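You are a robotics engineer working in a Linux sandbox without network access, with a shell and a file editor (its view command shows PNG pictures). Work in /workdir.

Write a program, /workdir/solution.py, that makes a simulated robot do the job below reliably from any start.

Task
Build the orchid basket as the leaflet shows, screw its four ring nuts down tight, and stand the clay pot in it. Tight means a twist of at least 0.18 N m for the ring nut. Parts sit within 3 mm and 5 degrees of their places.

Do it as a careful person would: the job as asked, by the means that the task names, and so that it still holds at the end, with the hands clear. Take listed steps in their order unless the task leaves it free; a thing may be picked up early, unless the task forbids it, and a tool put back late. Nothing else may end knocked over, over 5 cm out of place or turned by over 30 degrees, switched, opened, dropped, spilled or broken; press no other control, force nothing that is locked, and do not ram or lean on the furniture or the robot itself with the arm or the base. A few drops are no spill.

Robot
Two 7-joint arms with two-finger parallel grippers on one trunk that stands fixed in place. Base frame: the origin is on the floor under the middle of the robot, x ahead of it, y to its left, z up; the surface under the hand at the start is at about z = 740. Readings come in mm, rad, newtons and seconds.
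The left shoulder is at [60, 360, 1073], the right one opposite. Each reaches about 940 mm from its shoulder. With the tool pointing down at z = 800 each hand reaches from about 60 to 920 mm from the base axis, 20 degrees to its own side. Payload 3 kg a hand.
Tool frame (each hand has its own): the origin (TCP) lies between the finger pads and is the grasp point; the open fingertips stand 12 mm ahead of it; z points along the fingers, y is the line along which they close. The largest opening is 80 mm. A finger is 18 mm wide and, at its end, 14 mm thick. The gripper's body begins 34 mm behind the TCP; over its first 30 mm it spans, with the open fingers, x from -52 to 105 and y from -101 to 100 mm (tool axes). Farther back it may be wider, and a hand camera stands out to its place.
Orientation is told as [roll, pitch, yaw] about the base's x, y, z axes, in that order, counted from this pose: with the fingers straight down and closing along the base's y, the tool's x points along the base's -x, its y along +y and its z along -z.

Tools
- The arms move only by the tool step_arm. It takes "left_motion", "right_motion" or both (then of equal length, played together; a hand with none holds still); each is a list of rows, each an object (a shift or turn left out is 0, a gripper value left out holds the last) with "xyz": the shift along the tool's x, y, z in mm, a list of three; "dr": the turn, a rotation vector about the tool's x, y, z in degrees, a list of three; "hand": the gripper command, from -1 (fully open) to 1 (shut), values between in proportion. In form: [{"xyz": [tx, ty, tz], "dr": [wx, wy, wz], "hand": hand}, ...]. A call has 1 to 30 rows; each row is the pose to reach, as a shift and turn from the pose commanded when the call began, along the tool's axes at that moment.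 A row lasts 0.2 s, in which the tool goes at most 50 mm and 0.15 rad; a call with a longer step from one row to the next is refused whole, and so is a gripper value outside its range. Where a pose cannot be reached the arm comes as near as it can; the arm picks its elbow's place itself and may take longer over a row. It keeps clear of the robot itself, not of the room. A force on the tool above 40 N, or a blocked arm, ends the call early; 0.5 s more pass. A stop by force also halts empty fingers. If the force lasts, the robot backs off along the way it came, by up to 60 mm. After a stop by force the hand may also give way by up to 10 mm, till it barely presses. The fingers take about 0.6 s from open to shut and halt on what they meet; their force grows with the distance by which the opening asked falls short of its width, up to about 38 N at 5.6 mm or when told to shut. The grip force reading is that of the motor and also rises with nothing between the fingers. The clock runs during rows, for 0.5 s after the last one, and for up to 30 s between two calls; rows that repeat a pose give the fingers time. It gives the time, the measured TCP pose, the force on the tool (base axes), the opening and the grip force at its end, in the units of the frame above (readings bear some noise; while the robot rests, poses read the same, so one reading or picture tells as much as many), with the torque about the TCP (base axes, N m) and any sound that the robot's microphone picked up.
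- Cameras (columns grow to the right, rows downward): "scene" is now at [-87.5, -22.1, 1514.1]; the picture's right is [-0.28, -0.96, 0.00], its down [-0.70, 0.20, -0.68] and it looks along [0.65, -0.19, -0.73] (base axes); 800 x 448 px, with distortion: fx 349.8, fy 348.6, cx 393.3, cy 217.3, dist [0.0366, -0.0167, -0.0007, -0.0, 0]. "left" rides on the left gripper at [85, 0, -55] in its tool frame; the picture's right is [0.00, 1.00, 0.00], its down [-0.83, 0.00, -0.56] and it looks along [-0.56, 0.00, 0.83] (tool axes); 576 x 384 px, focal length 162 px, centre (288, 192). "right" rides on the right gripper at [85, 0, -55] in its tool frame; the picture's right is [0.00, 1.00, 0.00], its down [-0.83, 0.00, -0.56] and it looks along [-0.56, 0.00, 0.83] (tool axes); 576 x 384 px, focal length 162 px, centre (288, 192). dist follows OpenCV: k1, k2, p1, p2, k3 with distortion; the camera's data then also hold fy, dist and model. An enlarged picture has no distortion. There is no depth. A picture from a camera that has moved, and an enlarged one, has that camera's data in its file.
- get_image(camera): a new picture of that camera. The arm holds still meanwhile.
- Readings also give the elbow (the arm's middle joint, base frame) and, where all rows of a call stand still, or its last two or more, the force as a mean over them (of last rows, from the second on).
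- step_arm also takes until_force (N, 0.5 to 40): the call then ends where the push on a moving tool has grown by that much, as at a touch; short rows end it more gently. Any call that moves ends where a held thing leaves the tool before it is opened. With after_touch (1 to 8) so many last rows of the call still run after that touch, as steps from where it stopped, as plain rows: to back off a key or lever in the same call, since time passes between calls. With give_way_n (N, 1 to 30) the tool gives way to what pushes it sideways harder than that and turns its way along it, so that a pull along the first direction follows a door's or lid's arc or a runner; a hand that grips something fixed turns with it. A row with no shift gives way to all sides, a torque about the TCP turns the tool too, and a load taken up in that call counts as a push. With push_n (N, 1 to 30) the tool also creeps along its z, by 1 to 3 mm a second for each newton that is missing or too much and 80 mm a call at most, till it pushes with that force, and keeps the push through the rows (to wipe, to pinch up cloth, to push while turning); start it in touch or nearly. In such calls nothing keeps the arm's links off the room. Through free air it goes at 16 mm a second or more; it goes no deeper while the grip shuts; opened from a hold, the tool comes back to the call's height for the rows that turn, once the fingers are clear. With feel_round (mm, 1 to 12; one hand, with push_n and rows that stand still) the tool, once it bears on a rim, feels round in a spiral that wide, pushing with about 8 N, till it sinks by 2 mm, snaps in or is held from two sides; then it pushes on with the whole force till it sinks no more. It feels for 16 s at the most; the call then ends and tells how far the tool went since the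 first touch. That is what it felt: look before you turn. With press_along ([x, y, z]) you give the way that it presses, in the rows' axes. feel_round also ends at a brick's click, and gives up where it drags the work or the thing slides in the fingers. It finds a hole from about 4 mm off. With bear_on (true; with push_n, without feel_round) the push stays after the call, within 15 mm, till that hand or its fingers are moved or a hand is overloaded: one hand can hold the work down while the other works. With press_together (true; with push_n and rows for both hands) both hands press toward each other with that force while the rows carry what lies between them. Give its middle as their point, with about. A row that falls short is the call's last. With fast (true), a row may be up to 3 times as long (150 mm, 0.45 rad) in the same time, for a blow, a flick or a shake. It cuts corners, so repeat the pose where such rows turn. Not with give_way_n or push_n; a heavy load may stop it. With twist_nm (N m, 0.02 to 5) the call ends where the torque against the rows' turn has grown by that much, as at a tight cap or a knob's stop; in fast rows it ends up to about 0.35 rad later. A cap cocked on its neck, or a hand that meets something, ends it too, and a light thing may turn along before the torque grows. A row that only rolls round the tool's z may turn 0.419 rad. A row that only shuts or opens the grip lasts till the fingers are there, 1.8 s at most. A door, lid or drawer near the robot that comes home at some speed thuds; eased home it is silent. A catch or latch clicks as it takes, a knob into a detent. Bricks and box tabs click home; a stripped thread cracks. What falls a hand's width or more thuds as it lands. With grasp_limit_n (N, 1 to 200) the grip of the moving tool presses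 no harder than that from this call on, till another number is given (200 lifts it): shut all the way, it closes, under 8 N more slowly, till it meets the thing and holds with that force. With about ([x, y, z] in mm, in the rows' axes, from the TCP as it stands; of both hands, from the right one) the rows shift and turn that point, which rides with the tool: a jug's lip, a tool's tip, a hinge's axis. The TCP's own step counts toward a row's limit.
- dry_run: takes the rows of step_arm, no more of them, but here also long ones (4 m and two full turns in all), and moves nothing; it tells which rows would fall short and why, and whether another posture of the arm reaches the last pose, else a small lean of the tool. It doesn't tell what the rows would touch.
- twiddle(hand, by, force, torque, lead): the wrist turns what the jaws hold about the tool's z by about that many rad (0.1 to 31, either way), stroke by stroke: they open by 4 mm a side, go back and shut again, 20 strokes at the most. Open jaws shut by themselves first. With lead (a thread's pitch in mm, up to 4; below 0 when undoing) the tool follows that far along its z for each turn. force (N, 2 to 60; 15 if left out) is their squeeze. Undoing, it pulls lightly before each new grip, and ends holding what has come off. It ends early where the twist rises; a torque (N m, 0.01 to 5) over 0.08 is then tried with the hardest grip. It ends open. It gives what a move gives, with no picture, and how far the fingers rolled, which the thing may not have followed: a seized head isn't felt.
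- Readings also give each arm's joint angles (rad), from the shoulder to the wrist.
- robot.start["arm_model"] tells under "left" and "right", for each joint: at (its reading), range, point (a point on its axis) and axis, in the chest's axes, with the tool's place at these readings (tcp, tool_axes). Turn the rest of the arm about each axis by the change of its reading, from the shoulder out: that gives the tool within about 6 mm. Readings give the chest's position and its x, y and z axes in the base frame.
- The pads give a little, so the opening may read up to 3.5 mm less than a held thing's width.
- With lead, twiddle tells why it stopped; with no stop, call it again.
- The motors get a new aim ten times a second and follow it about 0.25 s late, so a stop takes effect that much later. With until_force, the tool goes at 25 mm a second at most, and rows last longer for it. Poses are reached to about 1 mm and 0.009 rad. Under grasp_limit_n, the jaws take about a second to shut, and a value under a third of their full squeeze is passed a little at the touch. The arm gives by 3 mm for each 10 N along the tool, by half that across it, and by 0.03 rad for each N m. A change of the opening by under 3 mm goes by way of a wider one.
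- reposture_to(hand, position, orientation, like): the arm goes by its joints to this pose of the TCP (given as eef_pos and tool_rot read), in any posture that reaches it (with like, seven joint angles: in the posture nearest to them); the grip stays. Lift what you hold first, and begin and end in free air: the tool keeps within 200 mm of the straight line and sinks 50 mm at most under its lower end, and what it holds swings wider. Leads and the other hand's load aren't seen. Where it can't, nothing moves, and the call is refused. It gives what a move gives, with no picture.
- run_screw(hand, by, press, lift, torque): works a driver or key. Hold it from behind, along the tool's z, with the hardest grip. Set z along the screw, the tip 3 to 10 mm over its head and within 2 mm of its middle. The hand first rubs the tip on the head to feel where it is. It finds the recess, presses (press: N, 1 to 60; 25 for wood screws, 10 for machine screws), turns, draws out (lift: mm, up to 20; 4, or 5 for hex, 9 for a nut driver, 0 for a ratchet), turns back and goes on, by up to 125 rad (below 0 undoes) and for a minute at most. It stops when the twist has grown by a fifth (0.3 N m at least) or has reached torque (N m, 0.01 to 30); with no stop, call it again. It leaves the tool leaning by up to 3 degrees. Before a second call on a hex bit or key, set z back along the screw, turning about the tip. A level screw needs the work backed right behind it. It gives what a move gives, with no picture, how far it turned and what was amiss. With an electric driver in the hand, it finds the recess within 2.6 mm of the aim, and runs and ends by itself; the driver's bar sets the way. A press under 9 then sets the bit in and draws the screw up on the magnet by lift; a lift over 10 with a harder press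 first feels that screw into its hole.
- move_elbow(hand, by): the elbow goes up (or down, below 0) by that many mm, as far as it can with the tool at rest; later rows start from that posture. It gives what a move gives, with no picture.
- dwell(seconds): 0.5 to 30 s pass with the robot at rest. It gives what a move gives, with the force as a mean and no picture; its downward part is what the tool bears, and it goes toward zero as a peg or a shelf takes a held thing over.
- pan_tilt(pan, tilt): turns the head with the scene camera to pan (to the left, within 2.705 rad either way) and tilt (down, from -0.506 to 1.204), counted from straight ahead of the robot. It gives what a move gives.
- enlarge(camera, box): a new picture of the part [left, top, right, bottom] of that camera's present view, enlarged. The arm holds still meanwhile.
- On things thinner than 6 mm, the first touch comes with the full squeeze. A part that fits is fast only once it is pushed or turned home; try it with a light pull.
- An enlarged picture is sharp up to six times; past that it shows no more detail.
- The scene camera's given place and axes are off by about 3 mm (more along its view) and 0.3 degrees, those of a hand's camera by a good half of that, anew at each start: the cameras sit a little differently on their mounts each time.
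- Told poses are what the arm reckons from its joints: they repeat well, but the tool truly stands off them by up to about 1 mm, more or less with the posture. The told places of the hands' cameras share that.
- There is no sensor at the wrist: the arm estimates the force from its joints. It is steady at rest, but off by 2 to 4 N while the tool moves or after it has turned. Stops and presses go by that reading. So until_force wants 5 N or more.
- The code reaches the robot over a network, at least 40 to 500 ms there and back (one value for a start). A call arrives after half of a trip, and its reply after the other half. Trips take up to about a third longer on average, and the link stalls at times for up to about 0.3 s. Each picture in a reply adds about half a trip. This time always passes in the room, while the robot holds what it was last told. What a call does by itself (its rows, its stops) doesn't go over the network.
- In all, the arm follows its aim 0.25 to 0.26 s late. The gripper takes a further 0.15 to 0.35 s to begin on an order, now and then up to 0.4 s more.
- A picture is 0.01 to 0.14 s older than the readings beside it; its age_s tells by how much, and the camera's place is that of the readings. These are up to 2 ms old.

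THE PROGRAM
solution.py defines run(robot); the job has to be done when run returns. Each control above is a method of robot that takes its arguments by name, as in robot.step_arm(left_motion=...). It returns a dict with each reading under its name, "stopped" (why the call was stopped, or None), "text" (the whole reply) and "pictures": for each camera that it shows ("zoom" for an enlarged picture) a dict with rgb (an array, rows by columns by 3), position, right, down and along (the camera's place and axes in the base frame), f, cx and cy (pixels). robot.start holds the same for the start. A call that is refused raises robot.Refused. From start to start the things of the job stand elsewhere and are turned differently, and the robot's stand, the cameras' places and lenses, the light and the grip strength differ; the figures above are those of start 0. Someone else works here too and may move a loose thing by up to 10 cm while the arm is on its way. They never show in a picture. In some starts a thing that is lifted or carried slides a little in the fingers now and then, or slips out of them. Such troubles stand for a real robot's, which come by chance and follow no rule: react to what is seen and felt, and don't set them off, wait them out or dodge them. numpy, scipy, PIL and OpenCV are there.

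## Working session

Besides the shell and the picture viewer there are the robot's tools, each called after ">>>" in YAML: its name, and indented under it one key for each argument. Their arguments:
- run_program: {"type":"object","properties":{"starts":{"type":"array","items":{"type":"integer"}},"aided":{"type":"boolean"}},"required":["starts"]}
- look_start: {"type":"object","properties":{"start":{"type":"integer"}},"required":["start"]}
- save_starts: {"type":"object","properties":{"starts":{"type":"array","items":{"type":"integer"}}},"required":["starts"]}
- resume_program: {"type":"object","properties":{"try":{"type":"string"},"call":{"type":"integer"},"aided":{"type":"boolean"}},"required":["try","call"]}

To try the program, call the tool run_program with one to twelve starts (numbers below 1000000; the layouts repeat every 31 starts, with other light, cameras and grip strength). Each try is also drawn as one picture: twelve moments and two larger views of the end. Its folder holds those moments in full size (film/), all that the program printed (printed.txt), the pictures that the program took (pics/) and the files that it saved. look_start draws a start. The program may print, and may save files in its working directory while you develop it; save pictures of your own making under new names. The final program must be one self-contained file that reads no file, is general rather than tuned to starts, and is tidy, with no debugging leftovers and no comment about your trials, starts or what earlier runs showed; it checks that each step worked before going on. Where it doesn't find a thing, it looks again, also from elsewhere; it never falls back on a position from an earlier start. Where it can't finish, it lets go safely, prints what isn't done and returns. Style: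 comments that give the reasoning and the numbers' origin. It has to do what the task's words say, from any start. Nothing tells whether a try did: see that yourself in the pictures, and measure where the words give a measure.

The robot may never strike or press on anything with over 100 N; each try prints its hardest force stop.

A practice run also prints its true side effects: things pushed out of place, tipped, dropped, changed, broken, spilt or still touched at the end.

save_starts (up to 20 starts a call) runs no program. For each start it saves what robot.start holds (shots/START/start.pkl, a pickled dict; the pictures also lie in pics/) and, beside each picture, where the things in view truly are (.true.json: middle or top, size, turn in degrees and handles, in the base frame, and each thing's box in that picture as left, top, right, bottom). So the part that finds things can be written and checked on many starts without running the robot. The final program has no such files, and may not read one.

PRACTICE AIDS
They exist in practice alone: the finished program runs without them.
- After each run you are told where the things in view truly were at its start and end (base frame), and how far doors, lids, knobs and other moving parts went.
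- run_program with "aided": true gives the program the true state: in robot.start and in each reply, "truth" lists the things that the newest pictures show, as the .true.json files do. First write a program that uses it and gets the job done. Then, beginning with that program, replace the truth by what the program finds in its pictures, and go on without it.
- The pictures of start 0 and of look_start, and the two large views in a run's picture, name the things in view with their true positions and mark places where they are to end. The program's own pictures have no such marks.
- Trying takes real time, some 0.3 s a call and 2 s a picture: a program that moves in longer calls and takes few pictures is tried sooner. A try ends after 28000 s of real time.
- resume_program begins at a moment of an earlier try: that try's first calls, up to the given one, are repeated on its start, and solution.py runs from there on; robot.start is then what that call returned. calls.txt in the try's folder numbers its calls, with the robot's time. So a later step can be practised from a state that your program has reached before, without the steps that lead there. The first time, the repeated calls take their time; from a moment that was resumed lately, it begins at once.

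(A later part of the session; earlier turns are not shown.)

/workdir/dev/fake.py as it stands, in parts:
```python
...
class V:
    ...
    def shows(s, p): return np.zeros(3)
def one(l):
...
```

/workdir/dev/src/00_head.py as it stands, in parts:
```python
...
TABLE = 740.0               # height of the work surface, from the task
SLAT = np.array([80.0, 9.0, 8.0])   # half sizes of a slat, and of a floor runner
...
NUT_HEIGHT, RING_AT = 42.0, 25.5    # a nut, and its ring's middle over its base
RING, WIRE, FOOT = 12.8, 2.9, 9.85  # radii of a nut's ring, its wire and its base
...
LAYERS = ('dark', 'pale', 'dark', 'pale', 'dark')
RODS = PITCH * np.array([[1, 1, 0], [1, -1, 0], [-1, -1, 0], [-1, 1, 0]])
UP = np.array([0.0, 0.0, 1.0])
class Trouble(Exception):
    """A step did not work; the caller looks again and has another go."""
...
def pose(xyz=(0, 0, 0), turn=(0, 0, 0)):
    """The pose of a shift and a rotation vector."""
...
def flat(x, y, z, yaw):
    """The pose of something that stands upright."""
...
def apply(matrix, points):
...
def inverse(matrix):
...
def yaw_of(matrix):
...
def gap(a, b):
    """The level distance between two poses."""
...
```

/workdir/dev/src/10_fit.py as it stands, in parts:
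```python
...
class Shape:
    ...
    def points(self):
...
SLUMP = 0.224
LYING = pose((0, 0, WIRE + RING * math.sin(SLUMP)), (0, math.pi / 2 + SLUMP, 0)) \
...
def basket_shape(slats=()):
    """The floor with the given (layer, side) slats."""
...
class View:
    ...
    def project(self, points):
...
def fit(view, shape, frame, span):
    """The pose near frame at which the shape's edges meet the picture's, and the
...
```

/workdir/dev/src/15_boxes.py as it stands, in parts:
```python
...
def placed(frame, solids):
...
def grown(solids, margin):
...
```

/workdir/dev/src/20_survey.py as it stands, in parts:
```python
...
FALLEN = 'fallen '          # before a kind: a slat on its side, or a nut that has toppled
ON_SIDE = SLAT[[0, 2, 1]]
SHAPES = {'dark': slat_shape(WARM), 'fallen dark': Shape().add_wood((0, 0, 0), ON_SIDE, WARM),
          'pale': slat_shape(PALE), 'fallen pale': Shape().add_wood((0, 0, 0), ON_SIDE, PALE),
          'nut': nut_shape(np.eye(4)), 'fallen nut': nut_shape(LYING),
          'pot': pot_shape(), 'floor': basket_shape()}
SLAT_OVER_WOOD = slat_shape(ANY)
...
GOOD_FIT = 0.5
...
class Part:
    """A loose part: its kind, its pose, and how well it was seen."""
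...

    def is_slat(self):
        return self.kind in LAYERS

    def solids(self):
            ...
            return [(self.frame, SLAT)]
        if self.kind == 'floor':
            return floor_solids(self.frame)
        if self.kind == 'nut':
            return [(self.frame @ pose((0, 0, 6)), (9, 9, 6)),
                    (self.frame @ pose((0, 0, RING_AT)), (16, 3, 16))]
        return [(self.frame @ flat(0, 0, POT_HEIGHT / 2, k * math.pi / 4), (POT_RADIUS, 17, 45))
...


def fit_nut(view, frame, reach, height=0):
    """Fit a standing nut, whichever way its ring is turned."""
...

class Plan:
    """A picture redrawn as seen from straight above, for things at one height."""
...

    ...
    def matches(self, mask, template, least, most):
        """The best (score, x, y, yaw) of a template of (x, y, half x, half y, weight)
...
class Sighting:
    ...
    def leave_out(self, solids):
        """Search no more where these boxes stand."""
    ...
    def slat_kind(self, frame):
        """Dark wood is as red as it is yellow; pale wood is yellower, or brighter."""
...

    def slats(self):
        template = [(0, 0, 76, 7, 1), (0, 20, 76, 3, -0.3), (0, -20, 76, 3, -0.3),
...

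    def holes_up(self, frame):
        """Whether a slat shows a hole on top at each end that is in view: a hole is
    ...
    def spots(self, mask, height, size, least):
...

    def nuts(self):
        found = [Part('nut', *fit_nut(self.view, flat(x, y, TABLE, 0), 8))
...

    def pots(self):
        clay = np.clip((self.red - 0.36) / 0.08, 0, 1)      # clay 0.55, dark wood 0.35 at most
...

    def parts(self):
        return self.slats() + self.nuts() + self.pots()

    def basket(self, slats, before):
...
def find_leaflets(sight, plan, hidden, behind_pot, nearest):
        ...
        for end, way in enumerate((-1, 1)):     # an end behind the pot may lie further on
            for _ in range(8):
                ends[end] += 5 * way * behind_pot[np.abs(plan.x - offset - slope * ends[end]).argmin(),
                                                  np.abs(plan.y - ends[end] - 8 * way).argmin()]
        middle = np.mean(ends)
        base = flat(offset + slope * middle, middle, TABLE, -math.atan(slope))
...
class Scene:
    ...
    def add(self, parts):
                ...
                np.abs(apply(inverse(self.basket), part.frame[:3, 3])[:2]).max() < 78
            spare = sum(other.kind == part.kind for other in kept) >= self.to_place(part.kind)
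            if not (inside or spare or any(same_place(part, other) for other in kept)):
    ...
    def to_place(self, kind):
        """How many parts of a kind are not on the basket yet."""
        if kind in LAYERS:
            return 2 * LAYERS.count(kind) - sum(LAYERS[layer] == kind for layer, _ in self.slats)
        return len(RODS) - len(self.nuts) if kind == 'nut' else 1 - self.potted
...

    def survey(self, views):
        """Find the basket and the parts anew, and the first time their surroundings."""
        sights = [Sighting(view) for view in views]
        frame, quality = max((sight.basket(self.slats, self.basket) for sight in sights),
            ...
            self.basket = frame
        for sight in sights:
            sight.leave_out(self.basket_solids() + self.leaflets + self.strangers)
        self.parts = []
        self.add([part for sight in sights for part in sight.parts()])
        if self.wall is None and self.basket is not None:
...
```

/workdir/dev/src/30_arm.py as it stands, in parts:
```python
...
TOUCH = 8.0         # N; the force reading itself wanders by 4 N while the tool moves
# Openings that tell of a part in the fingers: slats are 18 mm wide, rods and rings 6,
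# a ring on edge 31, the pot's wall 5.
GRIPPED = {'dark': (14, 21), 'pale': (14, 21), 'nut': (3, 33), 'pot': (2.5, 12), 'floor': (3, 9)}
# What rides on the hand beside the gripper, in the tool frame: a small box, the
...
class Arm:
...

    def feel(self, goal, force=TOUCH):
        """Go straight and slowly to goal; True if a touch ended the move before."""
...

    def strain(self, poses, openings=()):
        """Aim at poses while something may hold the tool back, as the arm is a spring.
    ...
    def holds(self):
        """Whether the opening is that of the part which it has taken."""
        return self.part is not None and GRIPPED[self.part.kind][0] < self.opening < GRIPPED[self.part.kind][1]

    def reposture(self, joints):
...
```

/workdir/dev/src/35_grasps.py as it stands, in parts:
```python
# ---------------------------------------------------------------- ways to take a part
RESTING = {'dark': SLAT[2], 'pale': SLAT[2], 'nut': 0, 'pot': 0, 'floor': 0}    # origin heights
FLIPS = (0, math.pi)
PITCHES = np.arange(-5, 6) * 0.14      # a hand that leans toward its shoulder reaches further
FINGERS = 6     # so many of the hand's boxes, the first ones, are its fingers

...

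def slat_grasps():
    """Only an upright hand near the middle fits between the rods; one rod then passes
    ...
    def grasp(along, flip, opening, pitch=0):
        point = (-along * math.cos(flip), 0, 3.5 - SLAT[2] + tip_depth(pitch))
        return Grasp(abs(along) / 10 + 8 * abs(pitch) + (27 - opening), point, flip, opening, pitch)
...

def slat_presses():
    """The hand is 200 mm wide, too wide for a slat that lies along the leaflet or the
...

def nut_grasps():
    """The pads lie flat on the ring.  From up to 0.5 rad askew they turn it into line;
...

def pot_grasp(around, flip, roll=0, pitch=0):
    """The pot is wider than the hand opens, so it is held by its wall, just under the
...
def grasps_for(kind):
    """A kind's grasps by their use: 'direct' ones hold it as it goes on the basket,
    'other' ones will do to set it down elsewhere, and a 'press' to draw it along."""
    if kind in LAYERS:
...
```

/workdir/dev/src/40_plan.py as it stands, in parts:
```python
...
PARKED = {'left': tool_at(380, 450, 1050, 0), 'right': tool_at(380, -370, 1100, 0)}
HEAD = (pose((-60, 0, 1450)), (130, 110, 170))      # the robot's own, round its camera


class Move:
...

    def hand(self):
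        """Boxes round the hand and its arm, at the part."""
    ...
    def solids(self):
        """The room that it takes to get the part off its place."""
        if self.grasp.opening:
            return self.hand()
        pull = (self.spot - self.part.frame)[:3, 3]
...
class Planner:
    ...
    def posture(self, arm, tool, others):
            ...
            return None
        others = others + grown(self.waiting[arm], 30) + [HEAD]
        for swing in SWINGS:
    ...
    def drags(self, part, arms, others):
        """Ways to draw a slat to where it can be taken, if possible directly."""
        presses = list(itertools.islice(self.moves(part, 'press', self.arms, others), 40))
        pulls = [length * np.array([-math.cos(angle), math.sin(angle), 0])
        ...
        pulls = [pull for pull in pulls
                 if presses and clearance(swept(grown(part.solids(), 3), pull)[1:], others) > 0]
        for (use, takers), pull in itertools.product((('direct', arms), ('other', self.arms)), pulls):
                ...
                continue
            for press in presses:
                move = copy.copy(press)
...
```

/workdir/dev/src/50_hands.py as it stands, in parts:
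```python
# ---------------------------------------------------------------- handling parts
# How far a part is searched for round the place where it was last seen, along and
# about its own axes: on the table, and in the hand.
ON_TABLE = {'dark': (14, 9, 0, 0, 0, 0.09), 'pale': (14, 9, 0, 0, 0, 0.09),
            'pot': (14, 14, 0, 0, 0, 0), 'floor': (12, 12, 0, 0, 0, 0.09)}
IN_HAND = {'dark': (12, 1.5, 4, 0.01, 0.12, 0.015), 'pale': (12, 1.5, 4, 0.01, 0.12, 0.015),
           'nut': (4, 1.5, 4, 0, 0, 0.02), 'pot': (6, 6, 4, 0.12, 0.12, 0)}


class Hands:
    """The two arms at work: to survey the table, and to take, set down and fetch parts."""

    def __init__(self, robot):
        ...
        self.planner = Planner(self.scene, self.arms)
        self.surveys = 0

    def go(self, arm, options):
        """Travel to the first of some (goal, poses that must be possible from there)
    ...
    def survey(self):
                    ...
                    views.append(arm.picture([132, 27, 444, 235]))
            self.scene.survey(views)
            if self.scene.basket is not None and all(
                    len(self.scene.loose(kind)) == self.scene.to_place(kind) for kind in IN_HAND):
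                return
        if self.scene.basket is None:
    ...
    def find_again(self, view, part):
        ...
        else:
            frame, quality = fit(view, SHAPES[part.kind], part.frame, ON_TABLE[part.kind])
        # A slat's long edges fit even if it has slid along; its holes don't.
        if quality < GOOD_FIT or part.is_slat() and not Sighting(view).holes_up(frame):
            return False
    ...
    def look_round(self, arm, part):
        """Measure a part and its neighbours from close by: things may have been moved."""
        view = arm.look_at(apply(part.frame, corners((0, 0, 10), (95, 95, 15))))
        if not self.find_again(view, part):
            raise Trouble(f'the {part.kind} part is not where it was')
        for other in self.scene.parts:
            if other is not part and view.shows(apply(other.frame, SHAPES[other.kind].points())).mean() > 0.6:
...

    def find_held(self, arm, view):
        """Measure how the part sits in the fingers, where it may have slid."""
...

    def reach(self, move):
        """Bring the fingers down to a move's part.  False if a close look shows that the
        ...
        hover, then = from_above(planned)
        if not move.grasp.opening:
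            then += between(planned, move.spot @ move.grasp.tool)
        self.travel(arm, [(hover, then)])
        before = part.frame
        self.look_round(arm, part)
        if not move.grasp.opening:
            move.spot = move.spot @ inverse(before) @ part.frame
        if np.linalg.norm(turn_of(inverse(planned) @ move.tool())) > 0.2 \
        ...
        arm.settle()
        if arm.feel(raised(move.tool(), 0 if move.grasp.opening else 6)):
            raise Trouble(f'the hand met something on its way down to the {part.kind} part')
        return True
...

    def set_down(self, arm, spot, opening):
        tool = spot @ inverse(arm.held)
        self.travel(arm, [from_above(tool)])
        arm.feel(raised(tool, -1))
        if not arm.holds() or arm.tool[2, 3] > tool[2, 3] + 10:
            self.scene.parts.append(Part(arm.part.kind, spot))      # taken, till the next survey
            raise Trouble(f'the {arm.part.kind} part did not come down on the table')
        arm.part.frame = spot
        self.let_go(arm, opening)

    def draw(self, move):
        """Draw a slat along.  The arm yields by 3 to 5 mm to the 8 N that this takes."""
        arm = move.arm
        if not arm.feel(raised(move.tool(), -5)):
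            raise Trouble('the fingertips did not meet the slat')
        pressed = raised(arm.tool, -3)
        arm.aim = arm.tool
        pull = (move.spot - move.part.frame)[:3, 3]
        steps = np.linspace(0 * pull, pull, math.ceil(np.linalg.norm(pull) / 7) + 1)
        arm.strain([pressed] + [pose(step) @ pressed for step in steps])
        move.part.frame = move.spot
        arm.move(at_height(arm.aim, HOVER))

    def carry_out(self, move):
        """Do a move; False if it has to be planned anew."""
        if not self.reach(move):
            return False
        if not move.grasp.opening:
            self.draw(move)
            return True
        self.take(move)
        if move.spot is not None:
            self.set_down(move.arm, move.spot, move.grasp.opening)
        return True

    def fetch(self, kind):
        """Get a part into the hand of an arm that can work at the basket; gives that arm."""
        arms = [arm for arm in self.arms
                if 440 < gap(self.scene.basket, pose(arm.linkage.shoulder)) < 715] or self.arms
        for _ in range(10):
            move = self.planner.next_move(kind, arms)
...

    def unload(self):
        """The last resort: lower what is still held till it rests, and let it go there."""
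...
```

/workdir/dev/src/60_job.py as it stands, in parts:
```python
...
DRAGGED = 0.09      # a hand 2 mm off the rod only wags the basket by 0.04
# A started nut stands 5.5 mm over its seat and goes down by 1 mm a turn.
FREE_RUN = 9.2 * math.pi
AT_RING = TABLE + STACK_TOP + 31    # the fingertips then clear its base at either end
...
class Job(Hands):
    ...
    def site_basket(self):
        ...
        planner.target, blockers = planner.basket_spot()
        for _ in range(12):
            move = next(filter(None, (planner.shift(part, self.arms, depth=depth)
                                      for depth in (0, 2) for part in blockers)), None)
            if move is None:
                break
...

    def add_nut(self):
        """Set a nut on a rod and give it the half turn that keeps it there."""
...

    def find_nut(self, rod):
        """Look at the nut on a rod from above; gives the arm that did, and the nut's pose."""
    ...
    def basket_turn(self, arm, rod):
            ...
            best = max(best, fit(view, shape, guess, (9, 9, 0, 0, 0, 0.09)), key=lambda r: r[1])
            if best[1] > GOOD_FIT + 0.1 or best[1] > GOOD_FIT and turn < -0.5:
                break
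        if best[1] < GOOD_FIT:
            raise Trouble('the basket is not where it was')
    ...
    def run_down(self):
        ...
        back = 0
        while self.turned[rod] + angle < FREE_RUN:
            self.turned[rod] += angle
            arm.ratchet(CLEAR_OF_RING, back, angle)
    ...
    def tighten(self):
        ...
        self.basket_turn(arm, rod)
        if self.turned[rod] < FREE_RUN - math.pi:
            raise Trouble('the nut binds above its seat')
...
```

View /workdir/v/a.png

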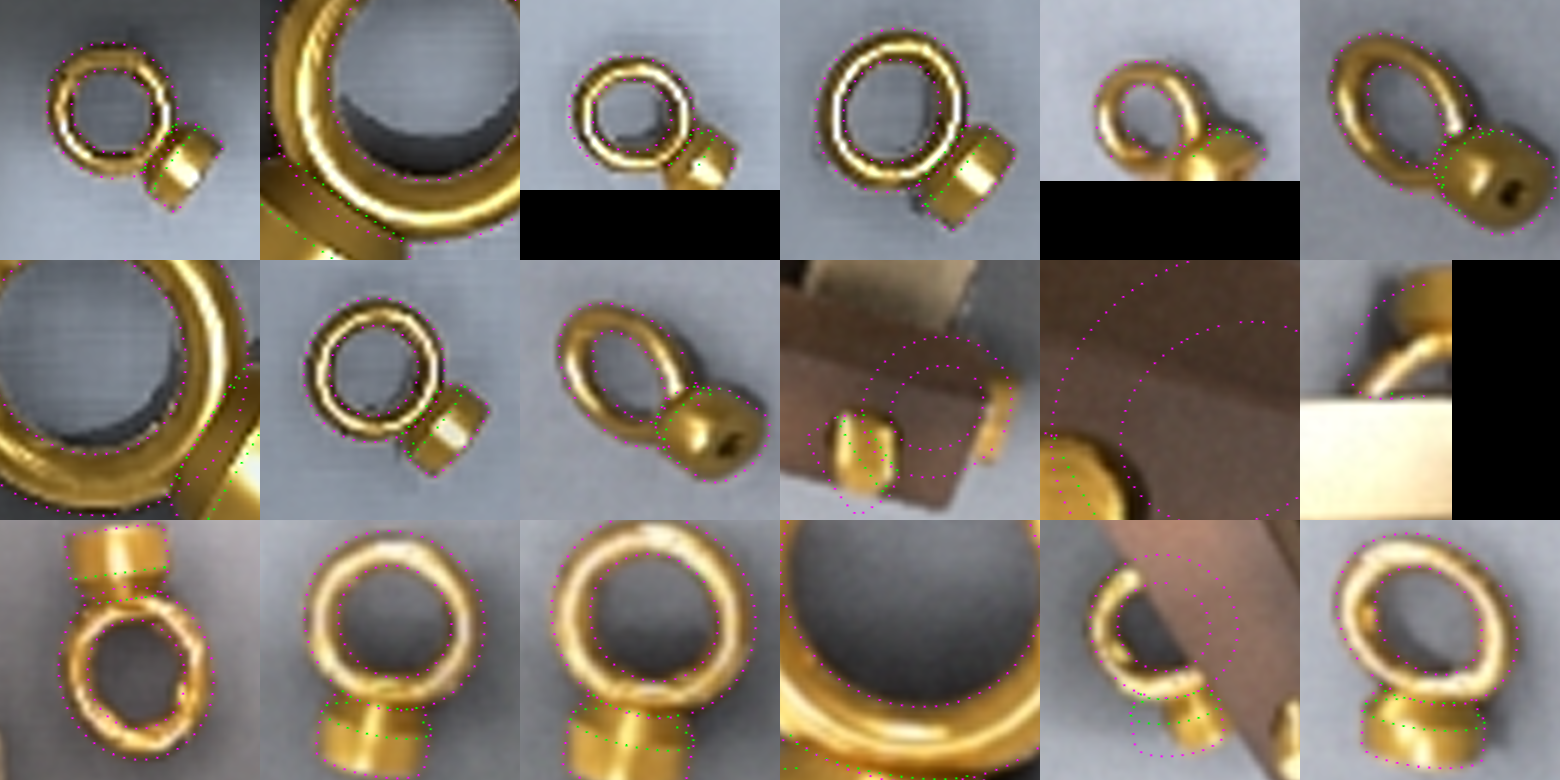

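```bash
cd /workdir/dev; cat > ed.py <<'E'
def sub(f,a,b,n=1):
    s=open('/workdir/dev/src/'+f).read(); assert s.count(a)>=1,(f,a); assert n==0 or s.count(a)==n,(f,a,s.count(a)); open('/workdir/dev/src/'+f,'w').write(s.replace(a,b))
def span(f,a,b,new):
    s=open('/workdir/dev/src/'+f).read(); i=s.index(a); j=s.index(b,i) if b else len(s); open('/workdir/dev/src/'+f,'w').write(s[:i]+new+s[j:])
E
python - <<'E'
from ed import *
f='20_survey.py'
span(f,"    def is_slat(self):","        if self.kind == 'floor'",'''    def sort(self):
        """Its kind, whichever way up it lies."""
        return self.kind.removeprefix(FALLEN)

    def is_slat(self):
        return self.sort() in LAYERS

    def solids(self):
        """Boxes round it, as (pose, half sizes)."""
        if self.is_slat():
            return [(self.frame, SLAT if self.kind in LAYERS else ON_SIDE)]
''')
sub(f,'''        if self.kind == 'nut':
            return [(self.frame @ pose((0, 0, 6)), (9, 9, 6)),
                    (self.frame @ pose((0, 0, RING_AT)), (16, 3, 16))]''','''        if self.sort() == 'nut':
            frame = self.frame if self.kind == 'nut' else self.frame @ LYING
            return [(frame @ pose(6 * UP), (9, 9, 6)), (frame @ pose(RING_AT * UP), (16, 3, 16))]''')
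sub(f,'''class Plan:''','''def fit_fallen_nut(view, frame):
    """Fit a fallen nut, whichever way it points; most of its brass is 10 mm behind the ring."""
    return max((fit(view, SHAPES['fallen nut'], frame @ flat(0, 0, 0, k * math.pi / 6) @ pose((10, 0, 0)),
                    (8, 8, 0, 0, 0, 0.27)) for k in range(12)), key=lambda r: r[1])


class Plan:''')
span(f,"    def slats(self):","    def holes_up",'''    def in_view(self, part):
        """A part that is partly hidden counts for less, and not at all if it mostly is."""
        seen = self.view.shows(apply(part.frame, SHAPES[part.kind].points())).mean()
        good = part.quality > GOOD_FIT and seen > 0.45
        return [Part(part.kind, part.frame, part.quality * (0.5 + 0.5 * seen))] * int(good)

    def slats(self, fallen):
        template = [(0, 0, 76, 7, 1), (0, 20, 76, 3, -0.3), (0, -20, 76, 3, -0.3),
                    (91, 0, 5, 7, -0.2), (-91, 0, 5, 7, -0.2)]
        found = []
        for _, x, y, yaw in Plan(self.view, TABLE + 10).matches(self.wood, template, 0.45, 20):
            frame = flat(x, y, TABLE + SLAT[2], yaw)
            frame, quality = fit(self.view, SHAPES[self.slat_kind(frame)], frame, (14, 6, 0, 0, 0, 0.07))
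            seen = self.view.shows(apply(frame, np.linspace(-1, 1, 20)[:, None] * (80, 0, 0))).mean()
            if quality > GOOD_FIT and seen > 0.7 and self.holes_up(frame):
                found.append(Part(self.slat_kind(frame), frame, quality * (0.5 + 0.5 * seen)))
            elif fallen and seen == 1:
                kind = FALLEN + self.slat_kind(frame)
                frame, quality = fit(self.view, SHAPES[kind], raised(frame, 1), (9, 3, 0, 0, 0, 0.03))
                if quality > GOOD_FIT + 0.1:    # with no holes to prove it, it ranks lower
                    found.append(Part(kind, frame, quality / 2))
        return found

''')
span(f,"    def nuts(self):","    def pots",'''    def nuts(self, fallen):
        found = []
        for x, y in self.spots(self.brass, TABLE + 20, 24, 0.1)[:8]:
            nuts = [Part('nut', *fit_nut(self.view, flat(x, y, TABLE, 0), 8))]
            if fallen:
                under = self.view.point(self.view.project(np.array([x, y, TABLE + 20])), TABLE + 8)
                nuts.append(Part('fallen nut', *fit_fallen_nut(self.view, pose(under - 8 * UP))))
            found += self.in_view(max(nuts, key=lambda nut: nut.quality))
        return found

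''')
sub(f,'''    def parts(self):
        return self.slats() + self.nuts() + self.pots()''','''    def parts(self, fallen):
        """All loose parts; with fallen, also those that have tipped over."""
        return self.slats(fallen) + self.nuts(fallen) + self.pots()''')
sub(f,"spare = sum(other.kind == part.kind for other in kept) >= self.to_place(part.kind)","spare = sum(other.sort() == part.sort() for other in kept) >= self.to_place(part.sort())")
sub(f,'''    def survey(self, views):
        """Find the basket and the parts anew, and the first time their surroundings."""
        sights''','''    def complete(self):
        """Whether everything is accounted for."""
        return self.basket is not None and \\
            len(self.parts) == sum(self.to_place(kind) for kind in ('dark', 'pale', 'nut', 'pot'))

    def screened(self, view):
        """The view, knowing that the basket hides what lies behind it."""
        view = copy.copy(view)
        if self.basket is not None:
            view.screens = view.screens + [(self.basket, basket_shape(self.slats).boxes)]
        return view

    def survey(self, views, fallen):
        """Find the basket and the parts anew, and the first time their surroundings."""
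        sights''')
sub(f,'''        for sight in sights:
            sight.leave_out(''','''        for sight in sights:
            sight.view = self.screened(sight.view)
            sight.leave_out(''')
sub(f,"sight.parts()])","sight.parts(fallen)])")

f='30_arm.py'
sub(f,"""# Openings that tell of a part in the fingers: slats are 18 mm wide, rods and rings 6,
# a ring on edge 31, the pot's wall 5.
GRIPPED = {'dark': (14, 21), 'pale': (14, 21), 'nut': (3, 33)""","""# Openings that tell of a part in the fingers: slats are 16 by 18 mm, rods and rings 6,
# a ring on edge 31, the pot's wall 5.
GRIPPED = {'dark': (13, 21), 'pale': (13, 21), 'nut': (3, 34)""")
span(f,"    def feel(self","    def strain",'''    def creep(self, goal, force):
        """Go straight and slowly to goal; True if the force ended the move before."""
        start, poses = self.aim, between(self.aim, goal)
        stopped = self.play(self.rows(poses), until_force=force)
        self.aim = goal.copy()
        if stopped:     # the aim then lies on the line, as far along as the tool got
            way = (goal - start)[:3, 3]
            share = (self.tool - start)[:3, 3] @ way / (way @ way + 1e-9)
            self.aim[:3, 3] = start[:3, 3] + share * way
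        if not self.is_at(self.aim, 3, 0.02):
            self.aim = self.tool
        return bool(stopped)

    def feel(self, goal, force=TOUCH):
        """Go to goal; True if the tool met something before.  The joints' friction can
        pass for a touch, so only a second stop at the same place counts as one."""
        last = None
        for _ in range(5):
            if not self.creep(goal, force):
                return not self.is_at(goal, 4, 0.05)
            if last is not None and self.is_at(last, 1.2, 0.05):
                break
            last = self.tool
        return True

''')
sub(f,'''        for _ in range(8):
            if self.force[2] > force:
                return
            self.strain([raised(self.aim, -3)])''','''        for _ in range(12):
            if self.force[2] > force:
                return
            self.strain([raised(self.aim, -3 if self.force[2] < force - 6 else -1.5)])''')
sub(f,"""        return self.part is not None and GRIPPED[self.part.kind][0] < self.opening < GRIPPED[self.part.kind][1]
""","""        least, most = GRIPPED[self.part.sort()] if self.part else (0, 0)
        return least < self.opening < most
""")

f='35_grasps.py'
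sub(f,"""RESTING = {'dark': SLAT[2], 'pale': SLAT[2], 'nut': 0, 'pot': 0, 'floor': 0}    # origin heights""",
"""RESTING = {kind: 0 for kind in SHAPES}      # the heights of the parts' origins
RESTING.update({'dark': SLAT[2], 'pale': SLAT[2], 'fallen dark': SLAT[1], 'fallen pale': SLAT[1]})""")
sub(f,"def slat_grasps():","def slat_grasps(resting):")
sub(f,"3.5 - SLAT[2] + tip_depth","3.5 - resting + tip_depth")
span(f,"def slat_presses():","def nut_grasps",'''def presses(alongs, acrosses, top):
    """The hand is 200 mm wide, too wide for a part that lies along the leaflet, the wall
    or the basket.  Such a part, or one out of reach, is drawn out under the shut
    fingertips, which cling to it better than the table does.  They bear on a slat's
    trailing side, as on the leading one they would roll it over."""
    grasps = []
    for along, across, heading, pitch in itertools.product(
            alongs, acrosses, np.arange(20) * math.pi / 10, PITCHES):
        edge = 9.5 * np.sign(pitch) * math.cos(pitch) - 12 * math.sin(pitch)
        point = (along - edge * math.cos(heading), across - edge * math.sin(heading),
                 top + tip_depth(pitch))
        grasps.append(Grasp(abs(along) / 20 + 12 * abs(pitch), point, heading, 0, pitch))
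        grasps[-1].across = across
    return grasps


def slat_rollers():
    """To roll a slat back off its side, the fingertips bear on 3.5 mm of its leading edge.
    There must be room for them to go on by 30 mm, and for the slat to fall."""
    grasps = []
    for along, side, flip in itertools.product((0, -30, 30), (-1, 1), FLIPS):
        grasp = Grasp(abs(along) / 20, (along, side * (SLAT[2] - 3.5 + 9), SLAT[1] + 12),
                      flip + math.pi / 2, 0)
        grasp.across = side
        grasp.solids += placed(pose((0, side * 30, -5)), grasp.solids) \\
            + [(pose((0, side * 22, 0)), (83, 12, 6))]
        grasps.append(grasp)
    return grasps


''')
sub(f,"def pot_grasp(around",'''def fallen_nut_grasps():
    """A fallen nut is pinched by its ring's edges, with the fingertips 1 mm over the table.
    To stand it up, the hand first leans over the ring as far as its camera allows."""
    def grasp(heading, pitch):
        edge = 10 * math.tan(pitch) + np.sign(pitch) * 4     # toward the finger's low corner
        point = ((edge - 8 * math.tan(abs(pitch)) * np.sign(pitch)) * 0, 0, 1 + tip_depth(pitch))
        return Grasp(8 * abs(pitch) + 4 * abs(math.sin(heading)), point, heading, 42, pitch)
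    return [grasp(math.pi, -SWING_FROM)], [
        grasp(flip + turn, pitch) for flip in FLIPS for turn in (0, -0.3, 0.3, -0.6, 0.6) for pitch in PITCHES]


def pot_grasp(around''')
span(f,"        edge = 10 * math.tan(pitch)","        return Grasp(8 * abs(pitch) + 4","")
sub(f,"4 * abs(math.sin(heading)), point, heading, 42, pitch)","4 * abs(math.sin(heading)), (0, 0, 1 + tip_depth(pitch)),\n                     heading, 42, pitch)")
sub(f,"FINGERS = 6 ","""# To stand a nut up the hand swings between these leans, at which it just clears the
# table.  That leaves the nut 0.38 off upright; from within 0.62 it tips onto its base.
SWING_FROM, SWING_TO = 0.44, 0.97
FINGERS = 6 """)
span(f,"    if kind in LAYERS:\n        uses","    own =",'''    if Part(kind, None).is_slat():
        direct, other = slat_grasps(RESTING[kind])
        uses = [direct if kind in LAYERS else slat_rollers(), other,
                presses((0, -22, 22, -44, 44, -66, 66), (-3.5, 3.5), RESTING[kind])]
    elif kind == 'fallen nut':
        uses = [*fallen_nut_grasps(), presses([5], [0], 9)]
    elif kind == 'floor':
        uses = [[], floor_grasps(), []]
    else:
        uses = [*(nut_grasps() if kind == 'nut' else pot_grasps()), []]
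''')
sub(f,"""    \"\"\"A kind's grasps by their use: 'direct' ones hold it as it goes on the basket,
    'other' ones will do to set it down elsewhere, and a 'press' to draw it along.\"\"\"""","""    \"\"\"A kind's grasps by their use: 'direct' ones put it on the basket, or right it if it
    has fallen; 'other' ones will do to set it down elsewhere, and a 'press' to draw it along.\"\"\"""")

f='40_plan.py'
sub(f,'''    def hand(self):''','''    def is_drag(self):
        return not self.grasp.opening and self.spot is not None

    def hand(self):''')
sub(f,'''        if self.grasp.opening:
            return self.hand()''','''        if not self.is_drag():
            return self.hand()''')
sub(f,"others = others + grown(self.waiting[arm], 30) + [HEAD]","others = others + grown(self.waiting[arm], 30) + [HEAD, TABLE_TOP]")
sub(f,"""round its camera
""","""round its camera
TABLE_TOP = (pose((700, 0, TABLE - 20)), (700, 1000, 20))
""")
sub(f,"presses = list(itertools.islice(self.moves(part, 'press'","holds = list(itertools.islice(self.moves(part, 'press'")
sub(f,"if presses and clearance","if holds and clearance")
sub(f,"for press in presses:","for press in holds:")
sub(f,"Ways to draw a slat","Ways to draw a part")

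f='50_hands.py'
span(f,"# How far a part is searched","class Hands",'''# How far a part is searched for round the place where it was last seen, along and
# about its own axes: on the table, in the hand, and if it has slid in the hand.
ON_TABLE = {'dark': (14, 9, 0, 0, 0, 0.09), 'pale': (14, 9, 0, 0, 0, 0.09),
            'nut': (7, 7, 0, 0, 0, 0.25), 'pot': (14, 14, 0, 0, 0, 0), 'floor': (12, 12, 0, 0, 0, 0.09)}
IN_HAND = {'dark': (12, 1.5, 4, 0.01, 0.12, 0.015), 'pale': (12, 1.5, 4, 0.01, 0.12, 0.015),
           'nut': (4, 1.5, 4, 0, 0, 0.02), 'pot': (6, 6, 4, 0.12, 0.12, 0)}
SLID = {'dark': (36, 1.5, 8, 0.01, 0.36, 0.015), 'pale': (36, 1.5, 8, 0.01, 0.36, 0.015),
        'nut': (12, 1.5, 17, 0, 0.4, 0.02), 'pot': (18, 18, 14, 0.3, 0.3, 0)}


''')
sub(f,"        self.surveys = 0\n","        self.surveys = 0\n        self.handled = False    # whether anything was touched yet, and so may have fallen\n")
sub(f,'''            self.scene.survey(views)
            if self.scene.basket is not None and all(
                    len(self.scene.loose(kind)) == self.scene.to_place(kind) for kind in IN_HAND):
                return''','''            self.scene.survey(views, self.handled)
            if self.scene.complete():
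                return''')
sub(f,"SHAPES[part.kind], part.frame, ON_TABLE[part.kind])","SHAPES[part.kind], part.frame, ON_TABLE[part.sort()])")
sub(f,"quality < GOOD_FIT or part.is_slat() and not","quality < GOOD_FIT or part.kind in LAYERS and not")
sub(f,'''(95, 95, 15))))
        if not''','''(95, 95, 15))))
        if part.kind != 'floor':
            view = self.scene.screened(view)
        if not''')
span(f,"    def find_held","    def reach(",'''    def find_held(self, arm, view, spans=(IN_HAND, SLID)):
        """Measure how the part sits in the fingers, where it may have slid."""
        bare = copy.copy(view)
        bare.screens = view.screens[:1]
        kind = arm.part.kind
        shape = SLAT_OVER_WOOD if arm.part.is_slat() else SHAPES[kind]
        frame, quality = None, GOOD_FIT - 0.08
        for span in spans:      # the wider search has to fit clearly better
            if quality < GOOD_FIT + 0.1:
                wider = fit(bare, shape, arm.tool @ arm.held, span[kind])
                if wider[1] > quality + 0.08:
                    frame, quality = wider
        if frame is None:
            raise Trouble(f'the {kind} part is not seen in the hand')
        arm.held = inverse(arm.tool) @ frame

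''')
sub(f,'''        if not move.grasp.opening:
            then +=''','''        if move.is_drag():
            then +=''')
sub(f,'''        if not move.grasp.opening:
            move.spot =''','''        if move.is_drag():
            move.spot =''')
sub(f,'''        if arm.feel(raised(move.tool(), 0 if move.grasp.opening else 6)):
''','''        self.handled = True
        goal = raised(move.tool(), 0 if move.grasp.opening else 6)
        if arm.feel(goal) and arm.tool[2, 3] > goal[2, 3] + 2:
''')
span(f,"    def set_down","    def carry_out",'''    def set_down(self, arm, spot, opening):
        tool = spot @ inverse(arm.held)
        self.travel(arm, [from_above(tool)])
        arm.feel(raised(tool, -13))
        if not arm.holds() or arm.tool[2, 3] > tool[2, 3] + 10:
            # Something lies there, or else the part hangs lower than it was thought to.
            self.scene.parts.append(Part(arm.part.kind, spot))
            arm.held = inverse(tool) @ raised(spot, -10)
            raise Trouble(f'the {arm.part.kind} part did not come down on the table')
        arm.part.frame = spot
        self.let_go(arm, opening)

    def press_along(self, move, steps):
        """Touch a part with the shut fingertips, and go on from there by these shifts."""
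        arm = move.arm
        if not arm.feel(raised(move.tool(), -6)):
            raise Trouble(f'the fingertips did not meet the {move.part.kind} part')
        arm.aim = arm.tool
        arm.strain([pose(step) @ arm.aim for step in steps])
        arm.move(at_height(arm.aim, HOVER))

    def draw(self, move):
        """Draw a part along.  The arm yields by 3 to 5 mm to the 8 N that this takes."""
        pull = (move.spot - move.part.frame)[:3, 3]
        self.press_along(move, np.linspace(0 * pull, pull, math.ceil(np.linalg.norm(pull) / 7) + 1) - 3 * UP)
        move.part.frame = move.spot

    def roll_over(self, move):
        """Follow a slat's upper edge, 1.5 mm lower, on its arc past the point of balance."""
        way = move.grasp.across * move.part.frame[:3, 1]
        arc = [18.3 * (way * math.sin(angle) + UP * math.cos(angle)) for angle in np.linspace(-0.2, 0.8, 9)]
        self.press_along(move, [at - arc[0] - 1.5 * UP for at in arc] + [30 * way - 4 * UP])

    def stand_up(self, arm):
        """Swing a fallen nut nearly upright, set the edge of its base down, and let go."""
        tilt = math.pi / 2 + SLUMP - SWING_FROM - SWING_TO
        tipped = pose((0, -FOOT, 0)) @ pose(turn=(tilt, 0, 0)) @ pose((0, FOOT, 0))
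        arm.part.kind, arm.held = 'nut', arm.held @ LYING @ inverse(tipped)
        self.put_away(arm)

''')
sub(f,'''        if not move.grasp.opening:
            self.draw(move)
            return True
        self.take(move)
        if move.spot is not None:
            self.set_down(move.arm, move.spot, move.grasp.opening)
        return True''','''        if move.is_drag():
            self.draw(move)
        elif not move.grasp.opening:
            self.roll_over(move)
        else:
            self.take(move)
            if move.spot is not None:
                self.set_down(move.arm, move.spot, move.grasp.opening)
        return True''')
span(f,"    def fetch","    def unload",'''    def get_at(self, kind, arms):
        """Shift what has to be shifted till one of arms can do a direct move; gives that arm."""
        for _ in range(10):
            move = self.planner.next_move(kind, arms)
            if move is None:
                break
            if self.carry_out(move) and move.spot is None:
                return move.arm
        raise Trouble(f'no {kind} part is to be had')

    def fetch(self, kind):
        """Get a part into the hand of an arm that can work at the basket; gives that arm.
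        Fallen parts are righted last, when there is the most room."""
        if not self.scene.loose(kind) and self.scene.loose(FALLEN + kind):
            arm = self.get_at(FALLEN + kind, self.arms)
            if arm.part:
                self.stand_up(arm)
            self.survey()
        arms = [arm for arm in self.arms
                if 440 < gap(self.scene.basket, pose(arm.linkage.shoulder)) < 715] or self.arms
        return self.get_at(kind, arms)

    def put_away(self, arm):
        """Set down what an arm holds on a free spot, or else where it came from."""
        grasp = copy.copy(grasps_for(arm.part.kind)['other'][0])
        grasp.hold, grasp.opening = inverse(arm.held), round(arm.opening) + 12
        spot = self.planner.free_spot(Move(arm, arm.part, grasp), self.arms)
        self.set_down(arm, arm.part.frame if spot is None else spot, grasp.opening)

    def free_hands(self):
        """Set down whatever is held, and raise the hands."""
        for arm in self.arms:
            if arm.holds():
                arm.move(at_height(arm.aim, max(HOVER, arm.aim[2, 3])))
                self.put_away(arm)
            elif arm.tool[2, 3] < HOVER - 5:
                self.let_go(arm, min(max(arm.opening + 9, 20), 80))
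            arm.part = None

''')

f='60_job.py'
sub(f,"""# A started nut stands 5.5 mm over its seat and goes down by 1 mm a turn.
FREE_RUN = 9.2 * math.pi""","""# A nut that has found its rod lets the tip in by 3.5 mm.  It then stands 5.6 mm over
# its seat, and goes down by 1 mm a turn.
ENTERED = 2.5
FREE_RUN = 10.4 * math.pi""")
span(f,"    def add_nut","    def find_nut",'''    def enter_rod(self, arm, rod):
        """Bring the nut in the hand down over a rod's tip; False if it stays on top."""
        self.look_at_basket(arm)
        view = arm.look_at(apply(arm.tool @ arm.held, SHAPES['nut'].points()), 30)
        self.find_held(arm, view)
        if arm.held[2, 3] > RING_AT + 9 or abs(arm.held[2, 0]) > 0.06:
            raise Trouble('the nut has slid in the fingers')
        # The camera sees the nut aslant, so an error in its height is one sideways too.
        # Touching the tip with the rim of its base gives the height to 0.3 mm.
        tip, nut = self.rod_tip(rod), arm.tool @ arm.held
        on_rim = flat(*tip, yaw_of(nut)) @ pose((0, 6.5, 0)) @ inverse(arm.held)
        arm.move(raised(on_rim, 6))
        if not arm.feel(raised(on_rim, -7), 6) or not arm.holds():
            return False
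        ray, error = nut[:3, 3] - view.eye, tip[2] - (arm.tool @ arm.held)[2, 3]
        arm.held[:3, 3] += ray * error / ray[2] @ nut[:3, :3] @ arm.held[:3, :3].T
        on_tip = flat(*tip, yaw_of(nut)) @ inverse(arm.held)
        arm.move(raised(arm.aim, 4))
        arm.move(raised(on_tip, 3))
        arm.settle()
        arm.feel(raised(on_tip, -8), 6)
        if arm.holds() and on_tip[2, 3] - arm.tool[2, 3] < ENTERED:
            arm.play([{}, {}], push_n=6, feel_round=4)
            arm.aim = arm.tool
        return arm.holds() and ENTERED < on_tip[2, 3] - arm.tool[2, 3] < 6

    def add_nut(self):
        """Set a nut on a rod and give it the half turn that keeps it there."""
        scene = self.scene
        arm = self.fetch('nut')
        if arm.opening > 8:
            raise Trouble('the nut is pinched on edge')
        rods = sorted(set(range(len(RODS))) - set(scene.nuts),
                      key=lambda rod: abs(gap(pose(self.rod_tip(rod)), pose(arm.linkage.shoulder)) - 550))
        rod = rods[self.travel(arm, [self.over_rod(arm, rod) for rod in rods])]
        for _ in range(3):
            if self.enter_rod(arm, rod):
                break
            if not arm.holds():
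                raise Trouble('the nut slipped out of the fingers')
            arm.move(self.over_rod(arm, rod)[0])
        else:
            raise Trouble('the nut does not go on the rod')
        arm.aim = arm.tool
        axis = pose((arm.tool @ arm.held)[:3, 3])
        arm.play(arm.rows([axis @ flat(0, 0, 0, -angle) @ inverse(axis) @ arm.aim
                           for angle in np.linspace(0, math.pi, 24)]), push_n=5)
        arm.aim = arm.tool
        scene.parts.remove(arm.part)
        scene.nuts.append(rod)
        self.turned[rod] = 0.0
        self.let_go(arm, CLEAR_OF_RING)

''')
sub(f,'''            if best[1] > GOOD_FIT + 0.1 or best[1] > GOOD_FIT and turn < -0.5:
                break
        if best[1] < GOOD_FIT:''','''            if best[1] > GOOD_FIT + 0.1 or best[1] > GOOD_FIT - 0.05 and turn < -0.5:
                break
        if best[1] < GOOD_FIT - 0.1:    # from so close, many of its edges are dark on dark''')
sub(f,'''        while self.turned[rod] + angle < FREE_RUN:
            self.turned[rod] += angle''','''        while self.turned[rod] < FREE_RUN - 0.5:
            angle = min(angle, FREE_RUN - self.turned[rod])
            self.turned[rod] += angle''')
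sub(f,"if self.turned[rod] < FREE_RUN - math.pi:","if self.turned[rod] < FREE_RUN - 2 * math.pi:")
sub('50_hands.py',"def find_held(self, arm, view, spans=(IN_HAND, SLID)):","def find_held(self, arm, view):")
sub('50_hands.py',"for span in spans: ","for span in (IN_HAND, SLID): ")
E
python --version; cat fake.py; cat t5.py | head -40
```

```text
Python 3.13.15
"""The job's own code on an ideal robot with ideal eyes: finds slips of the pen and planning failures."""
import sys, pickle, time, traceback, glob
src = ''.join(open(f).read() for f in sorted(glob.glob('/workdir/dev/src/*.py')))
exec(compile(src, 'src', 'exec'))
def load(p): return pickle.load(open(p, 'rb'))
class Refused(Exception): pass
import inspect, textwrap
exec(textwrap.dedent(src[src.index('    def step(self, joints, goal)'):src.index('    def follow(self')]).replace('> 0.75', '> 0.6').replace('> 0.15 else', '> 0.05 else').replace('def step', 'def loose_step'))
def loose_follow(L, q, poses):
    out = []
    for g in poses:
        q = loose_step(L, q, g)
        if q is None: return None
        out.append(q)
    return out
class Fake:
    Refused = Refused
    def __init__(s, l):
        s.start = load(f'/workdir/shots/{l}/start.pkl'); s.state = dict(s.start); s.n = 0; s.t = 0; s.cmd = {}; s.log = []
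    def put(s, side, T, q):
        s.state[side + '_eef_pos'] = T[:3, 3].tolist(); s.state[side + '_tool_rot'] = Rotation.from_matrix((T @ DOWN)[:3, :3]).as_euler('xyz').tolist(); s.state[side + '_joint angles'] = list(q); s.cmd[side] = T
    def step_arm(s, left_motion=None, right_motion=None, **k):
        side = 'left' if left_motion else 'right'; rows = left_motion or right_motion; arm = next(a for a in s.job.arms if a.side == side)
        assert 1 <= len(rows) <= 30
        T0 = s.cmd.get(side, arm.tool); poses = [T0 @ pose(r.get('xyz', (0, 0, 0)), np.radians(r.get('dr', (0, 0, 0)))) for r in rows]
        for a, b in zip([T0] + poses, poses):
            d = inverse(a) @ b; t = turn_of(d); assert np.linalg.norm(d[:3, 3]) <= 50
            assert np.linalg.norm(t) <= .15 or (np.linalg.norm(t) <= .419 and np.linalg.norm(d[:3, 3]) < .01 and np.linalg.norm(t[:2]) < 1e-3), t
        if k.get('until_force') == 6: poses = [raised(poses[-1], 5)]
        arm.linkage.limits += (-.13, .13); q = loose_follow(arm.linkage, arm.joints, poses); arm.linkage.limits -= (-.13, .13)
        if q is None: raise Refused(f'cannot follow {side[0]} {arm.joints.round(2)} {T0[:3,3].round()} {poses[-1][:3,3].round()} {traceback.extract_stack()[-5].name} {traceback.extract_stack()[-4].name} {traceback.extract_stack()[-3].name}')
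        s.put(side, poses[-1], q[-1]); s.n += 1; s.t += .2 * len(rows) + .6
        for r in rows:
            if 'hand' in r:
                assert -1 <= r['hand'] <= 1
                s.state[side + '_opening'] = max(40 * (1 - r['hand']), s.width if r['hand'] == 1 else 0)
        s.state[side + '_ft_force'] = [0, 0, 22 if poses[-1][2, 3] < 860 else 0]
        if s.job.turned and s.state[side + '_opening'] == 5.8 and any(abs(poses[-1][:3, 3] - s.job.rod_tip(r))[:2].max() < 3 and t > 11 * math.pi for r, t in s.job.turned.items()): s.state[side + '_opening'] = 7.5
        return dict(s.state, stopped='touch' if k.get('until_force') and s.touch or k.get('until_force') == 6 else None)
    def reposture_to(s, hand, position, orientation, like):
        s.state[hand + '_joint angles'] = like; s.n += 1; s.t += 2; return dict(s.state, stopped=None)
class V:
    def __init__(s): s.screens = [0, 0]
    def shows(s, p): return np.zeros(3)
def one(l):
    R = Fake(l); R.width = 5.8; R.touch = False; J = Job(R); R.job = J; out = []
    d = load(f'/workdir/v/sc{l}.pkl')
    def survey(self):
        if self.scene.basket is None: self.scene.__dict__.update(d); self.scene.parts = [Part(k, f) for k, f in self.scene.parts]
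    Hands.survey = survey; Arm.look_at = lambda *a: V(); Hands.look_round = lambda *a: None; Hands.find_held = lambda *a: None
    G = globals(); n = [0]
    def ffit(view, shape, frame, span):
        if shape is SHAPES['pot'] and not n[0]: n[0] = 1; return pose((3, 0, 0)) @ frame, .8
        if shape is SLAT_OVER_WOOD and len(J.scene.slats) in (1, 6): return frame, .3
        return frame, .8
    G['fit'] = ffit; G['fit_nut'] = lambda v, f, *a: (f @ flat(0, 0, 0, np.random.rand() * 3), .8)
    take, draw, press = Hands.take, Hands.draw, Job.press_slat
    def take2(self, m):
        R.width = 17 if m.part.is_slat() else 5.8; out.append(m.part.kind[:2] + m.arm.side[0] + ('' if m.spot is None else '*')); take(self, m); 
    def draw2(self, m):
        R.touch = True; out.append('DRAG')
        try: draw(self, m)
        finally: R.touch = False
    J.take = lambda m: take2(J, m); J.draw = lambda m: draw2(J, m); J.press_slat = lambda: press(J) * 0
    G['print'] = lambda *a: out.append('[' + ' '.join(map(str, a))[:150] + ']')
    t = time.time()
    try: J.work()
    except Exception: out.append(traceback.format_exc())
    del G['print']
    b = J.scene.basket; room = clearance([(b @ flat(0, 0, 20, a), (150, 30, 20)) for a in np.arange(8) * math.pi / 8], J.planner.room())
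    return f'{l} {b[:2, 3].round()} room {room:.0f} front {b[0, 3] - J.scene.front:.0f} calls {R.n} t {R.t:.0f} cpu {time.time() - t:.0f} ' + ' '.join(o for i, o in enumerate(out) if len(o) != 3 and not (o[0] == '[' and o in out[:i]))
if __name__ == '__main__':
    import multiprocessing as mp
    with mp.Pool(2) as p:
        for r in p.imap(one, [int(a) for a in sys.argv[1:]] or range(31)): print(r, flush=True)
from lib import *
import multiprocessing as mp
cv2.setNumThreads(1)
S=surveys()
def one(l):
    D=load(S[l]); V=[View(d['pic']) for d in D]; sc=Scene(); t0=time.time(); sc.survey(V); dt=time.time()-t0
    T=[]
    for d in D:
        for t in d['truth']:
            if not any(t['centre']==o['centre'] for o in T): T.append(t)
    msg=[]; used=set(); errs=[]; qs=[]
    for t in T:
        F=tpose(t); k={'d':'dark','p':'pale','r':'nut','c':'pot','b':'b'}[t['name'][0]]
        if k=='b':
            e=(gap(F,sc.basket),abs(math.degrees(wrap(yaw_of(F)-yaw_of(sc.basket),math.pi)))) if sc.basket is not None else (999,0)
            if e[0]>6 or e[1]>2: msg.append(('basket',np.round(e)))
            continue
        c=[p for p in sc.parts if p.kind==k and gap(p.frame,F)<10]
        if not c: msg.append(('miss',k,t['centre'][:2])); continue
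        p=c[0]; used.add(id(p)); a=abs(math.degrees(wrap(yaw_of(F)-yaw_of(p.frame),math.pi)))*(k!='pot'); errs.append(gap(p.frame,F)); qs.append(p.quality)
        if a>(20 if k=='nut' else 3): msg.append(('yaw',k,round(a)))
    msg+=[('extra',p.kind,short(p.frame)[:2].round().tolist(),round(p.quality,2)) for p in sc.parts if id(p) not in used]
    pickle.dump((sc.__dict__|{'parts':[(p.kind,p.frame) for p in sc.parts]}),open(f'/workdir/v/sc{l}.pkl','wb'))
    return f'{l} {dt:.0f}s err {max(errs):.0f} q {min(qs):.2f} wall {sc.wall:.0f} front {sc.front:.0f} leaf {len(sc.leaflets)} str {len(sc.strangers)} {msg}'
if __name__=='__main__':
    L=[int(a) for a in sys.argv[1:]] or range(31)
    with mp.Pool(2) as P:
        for r in P.imap(one,L): print(r)
```

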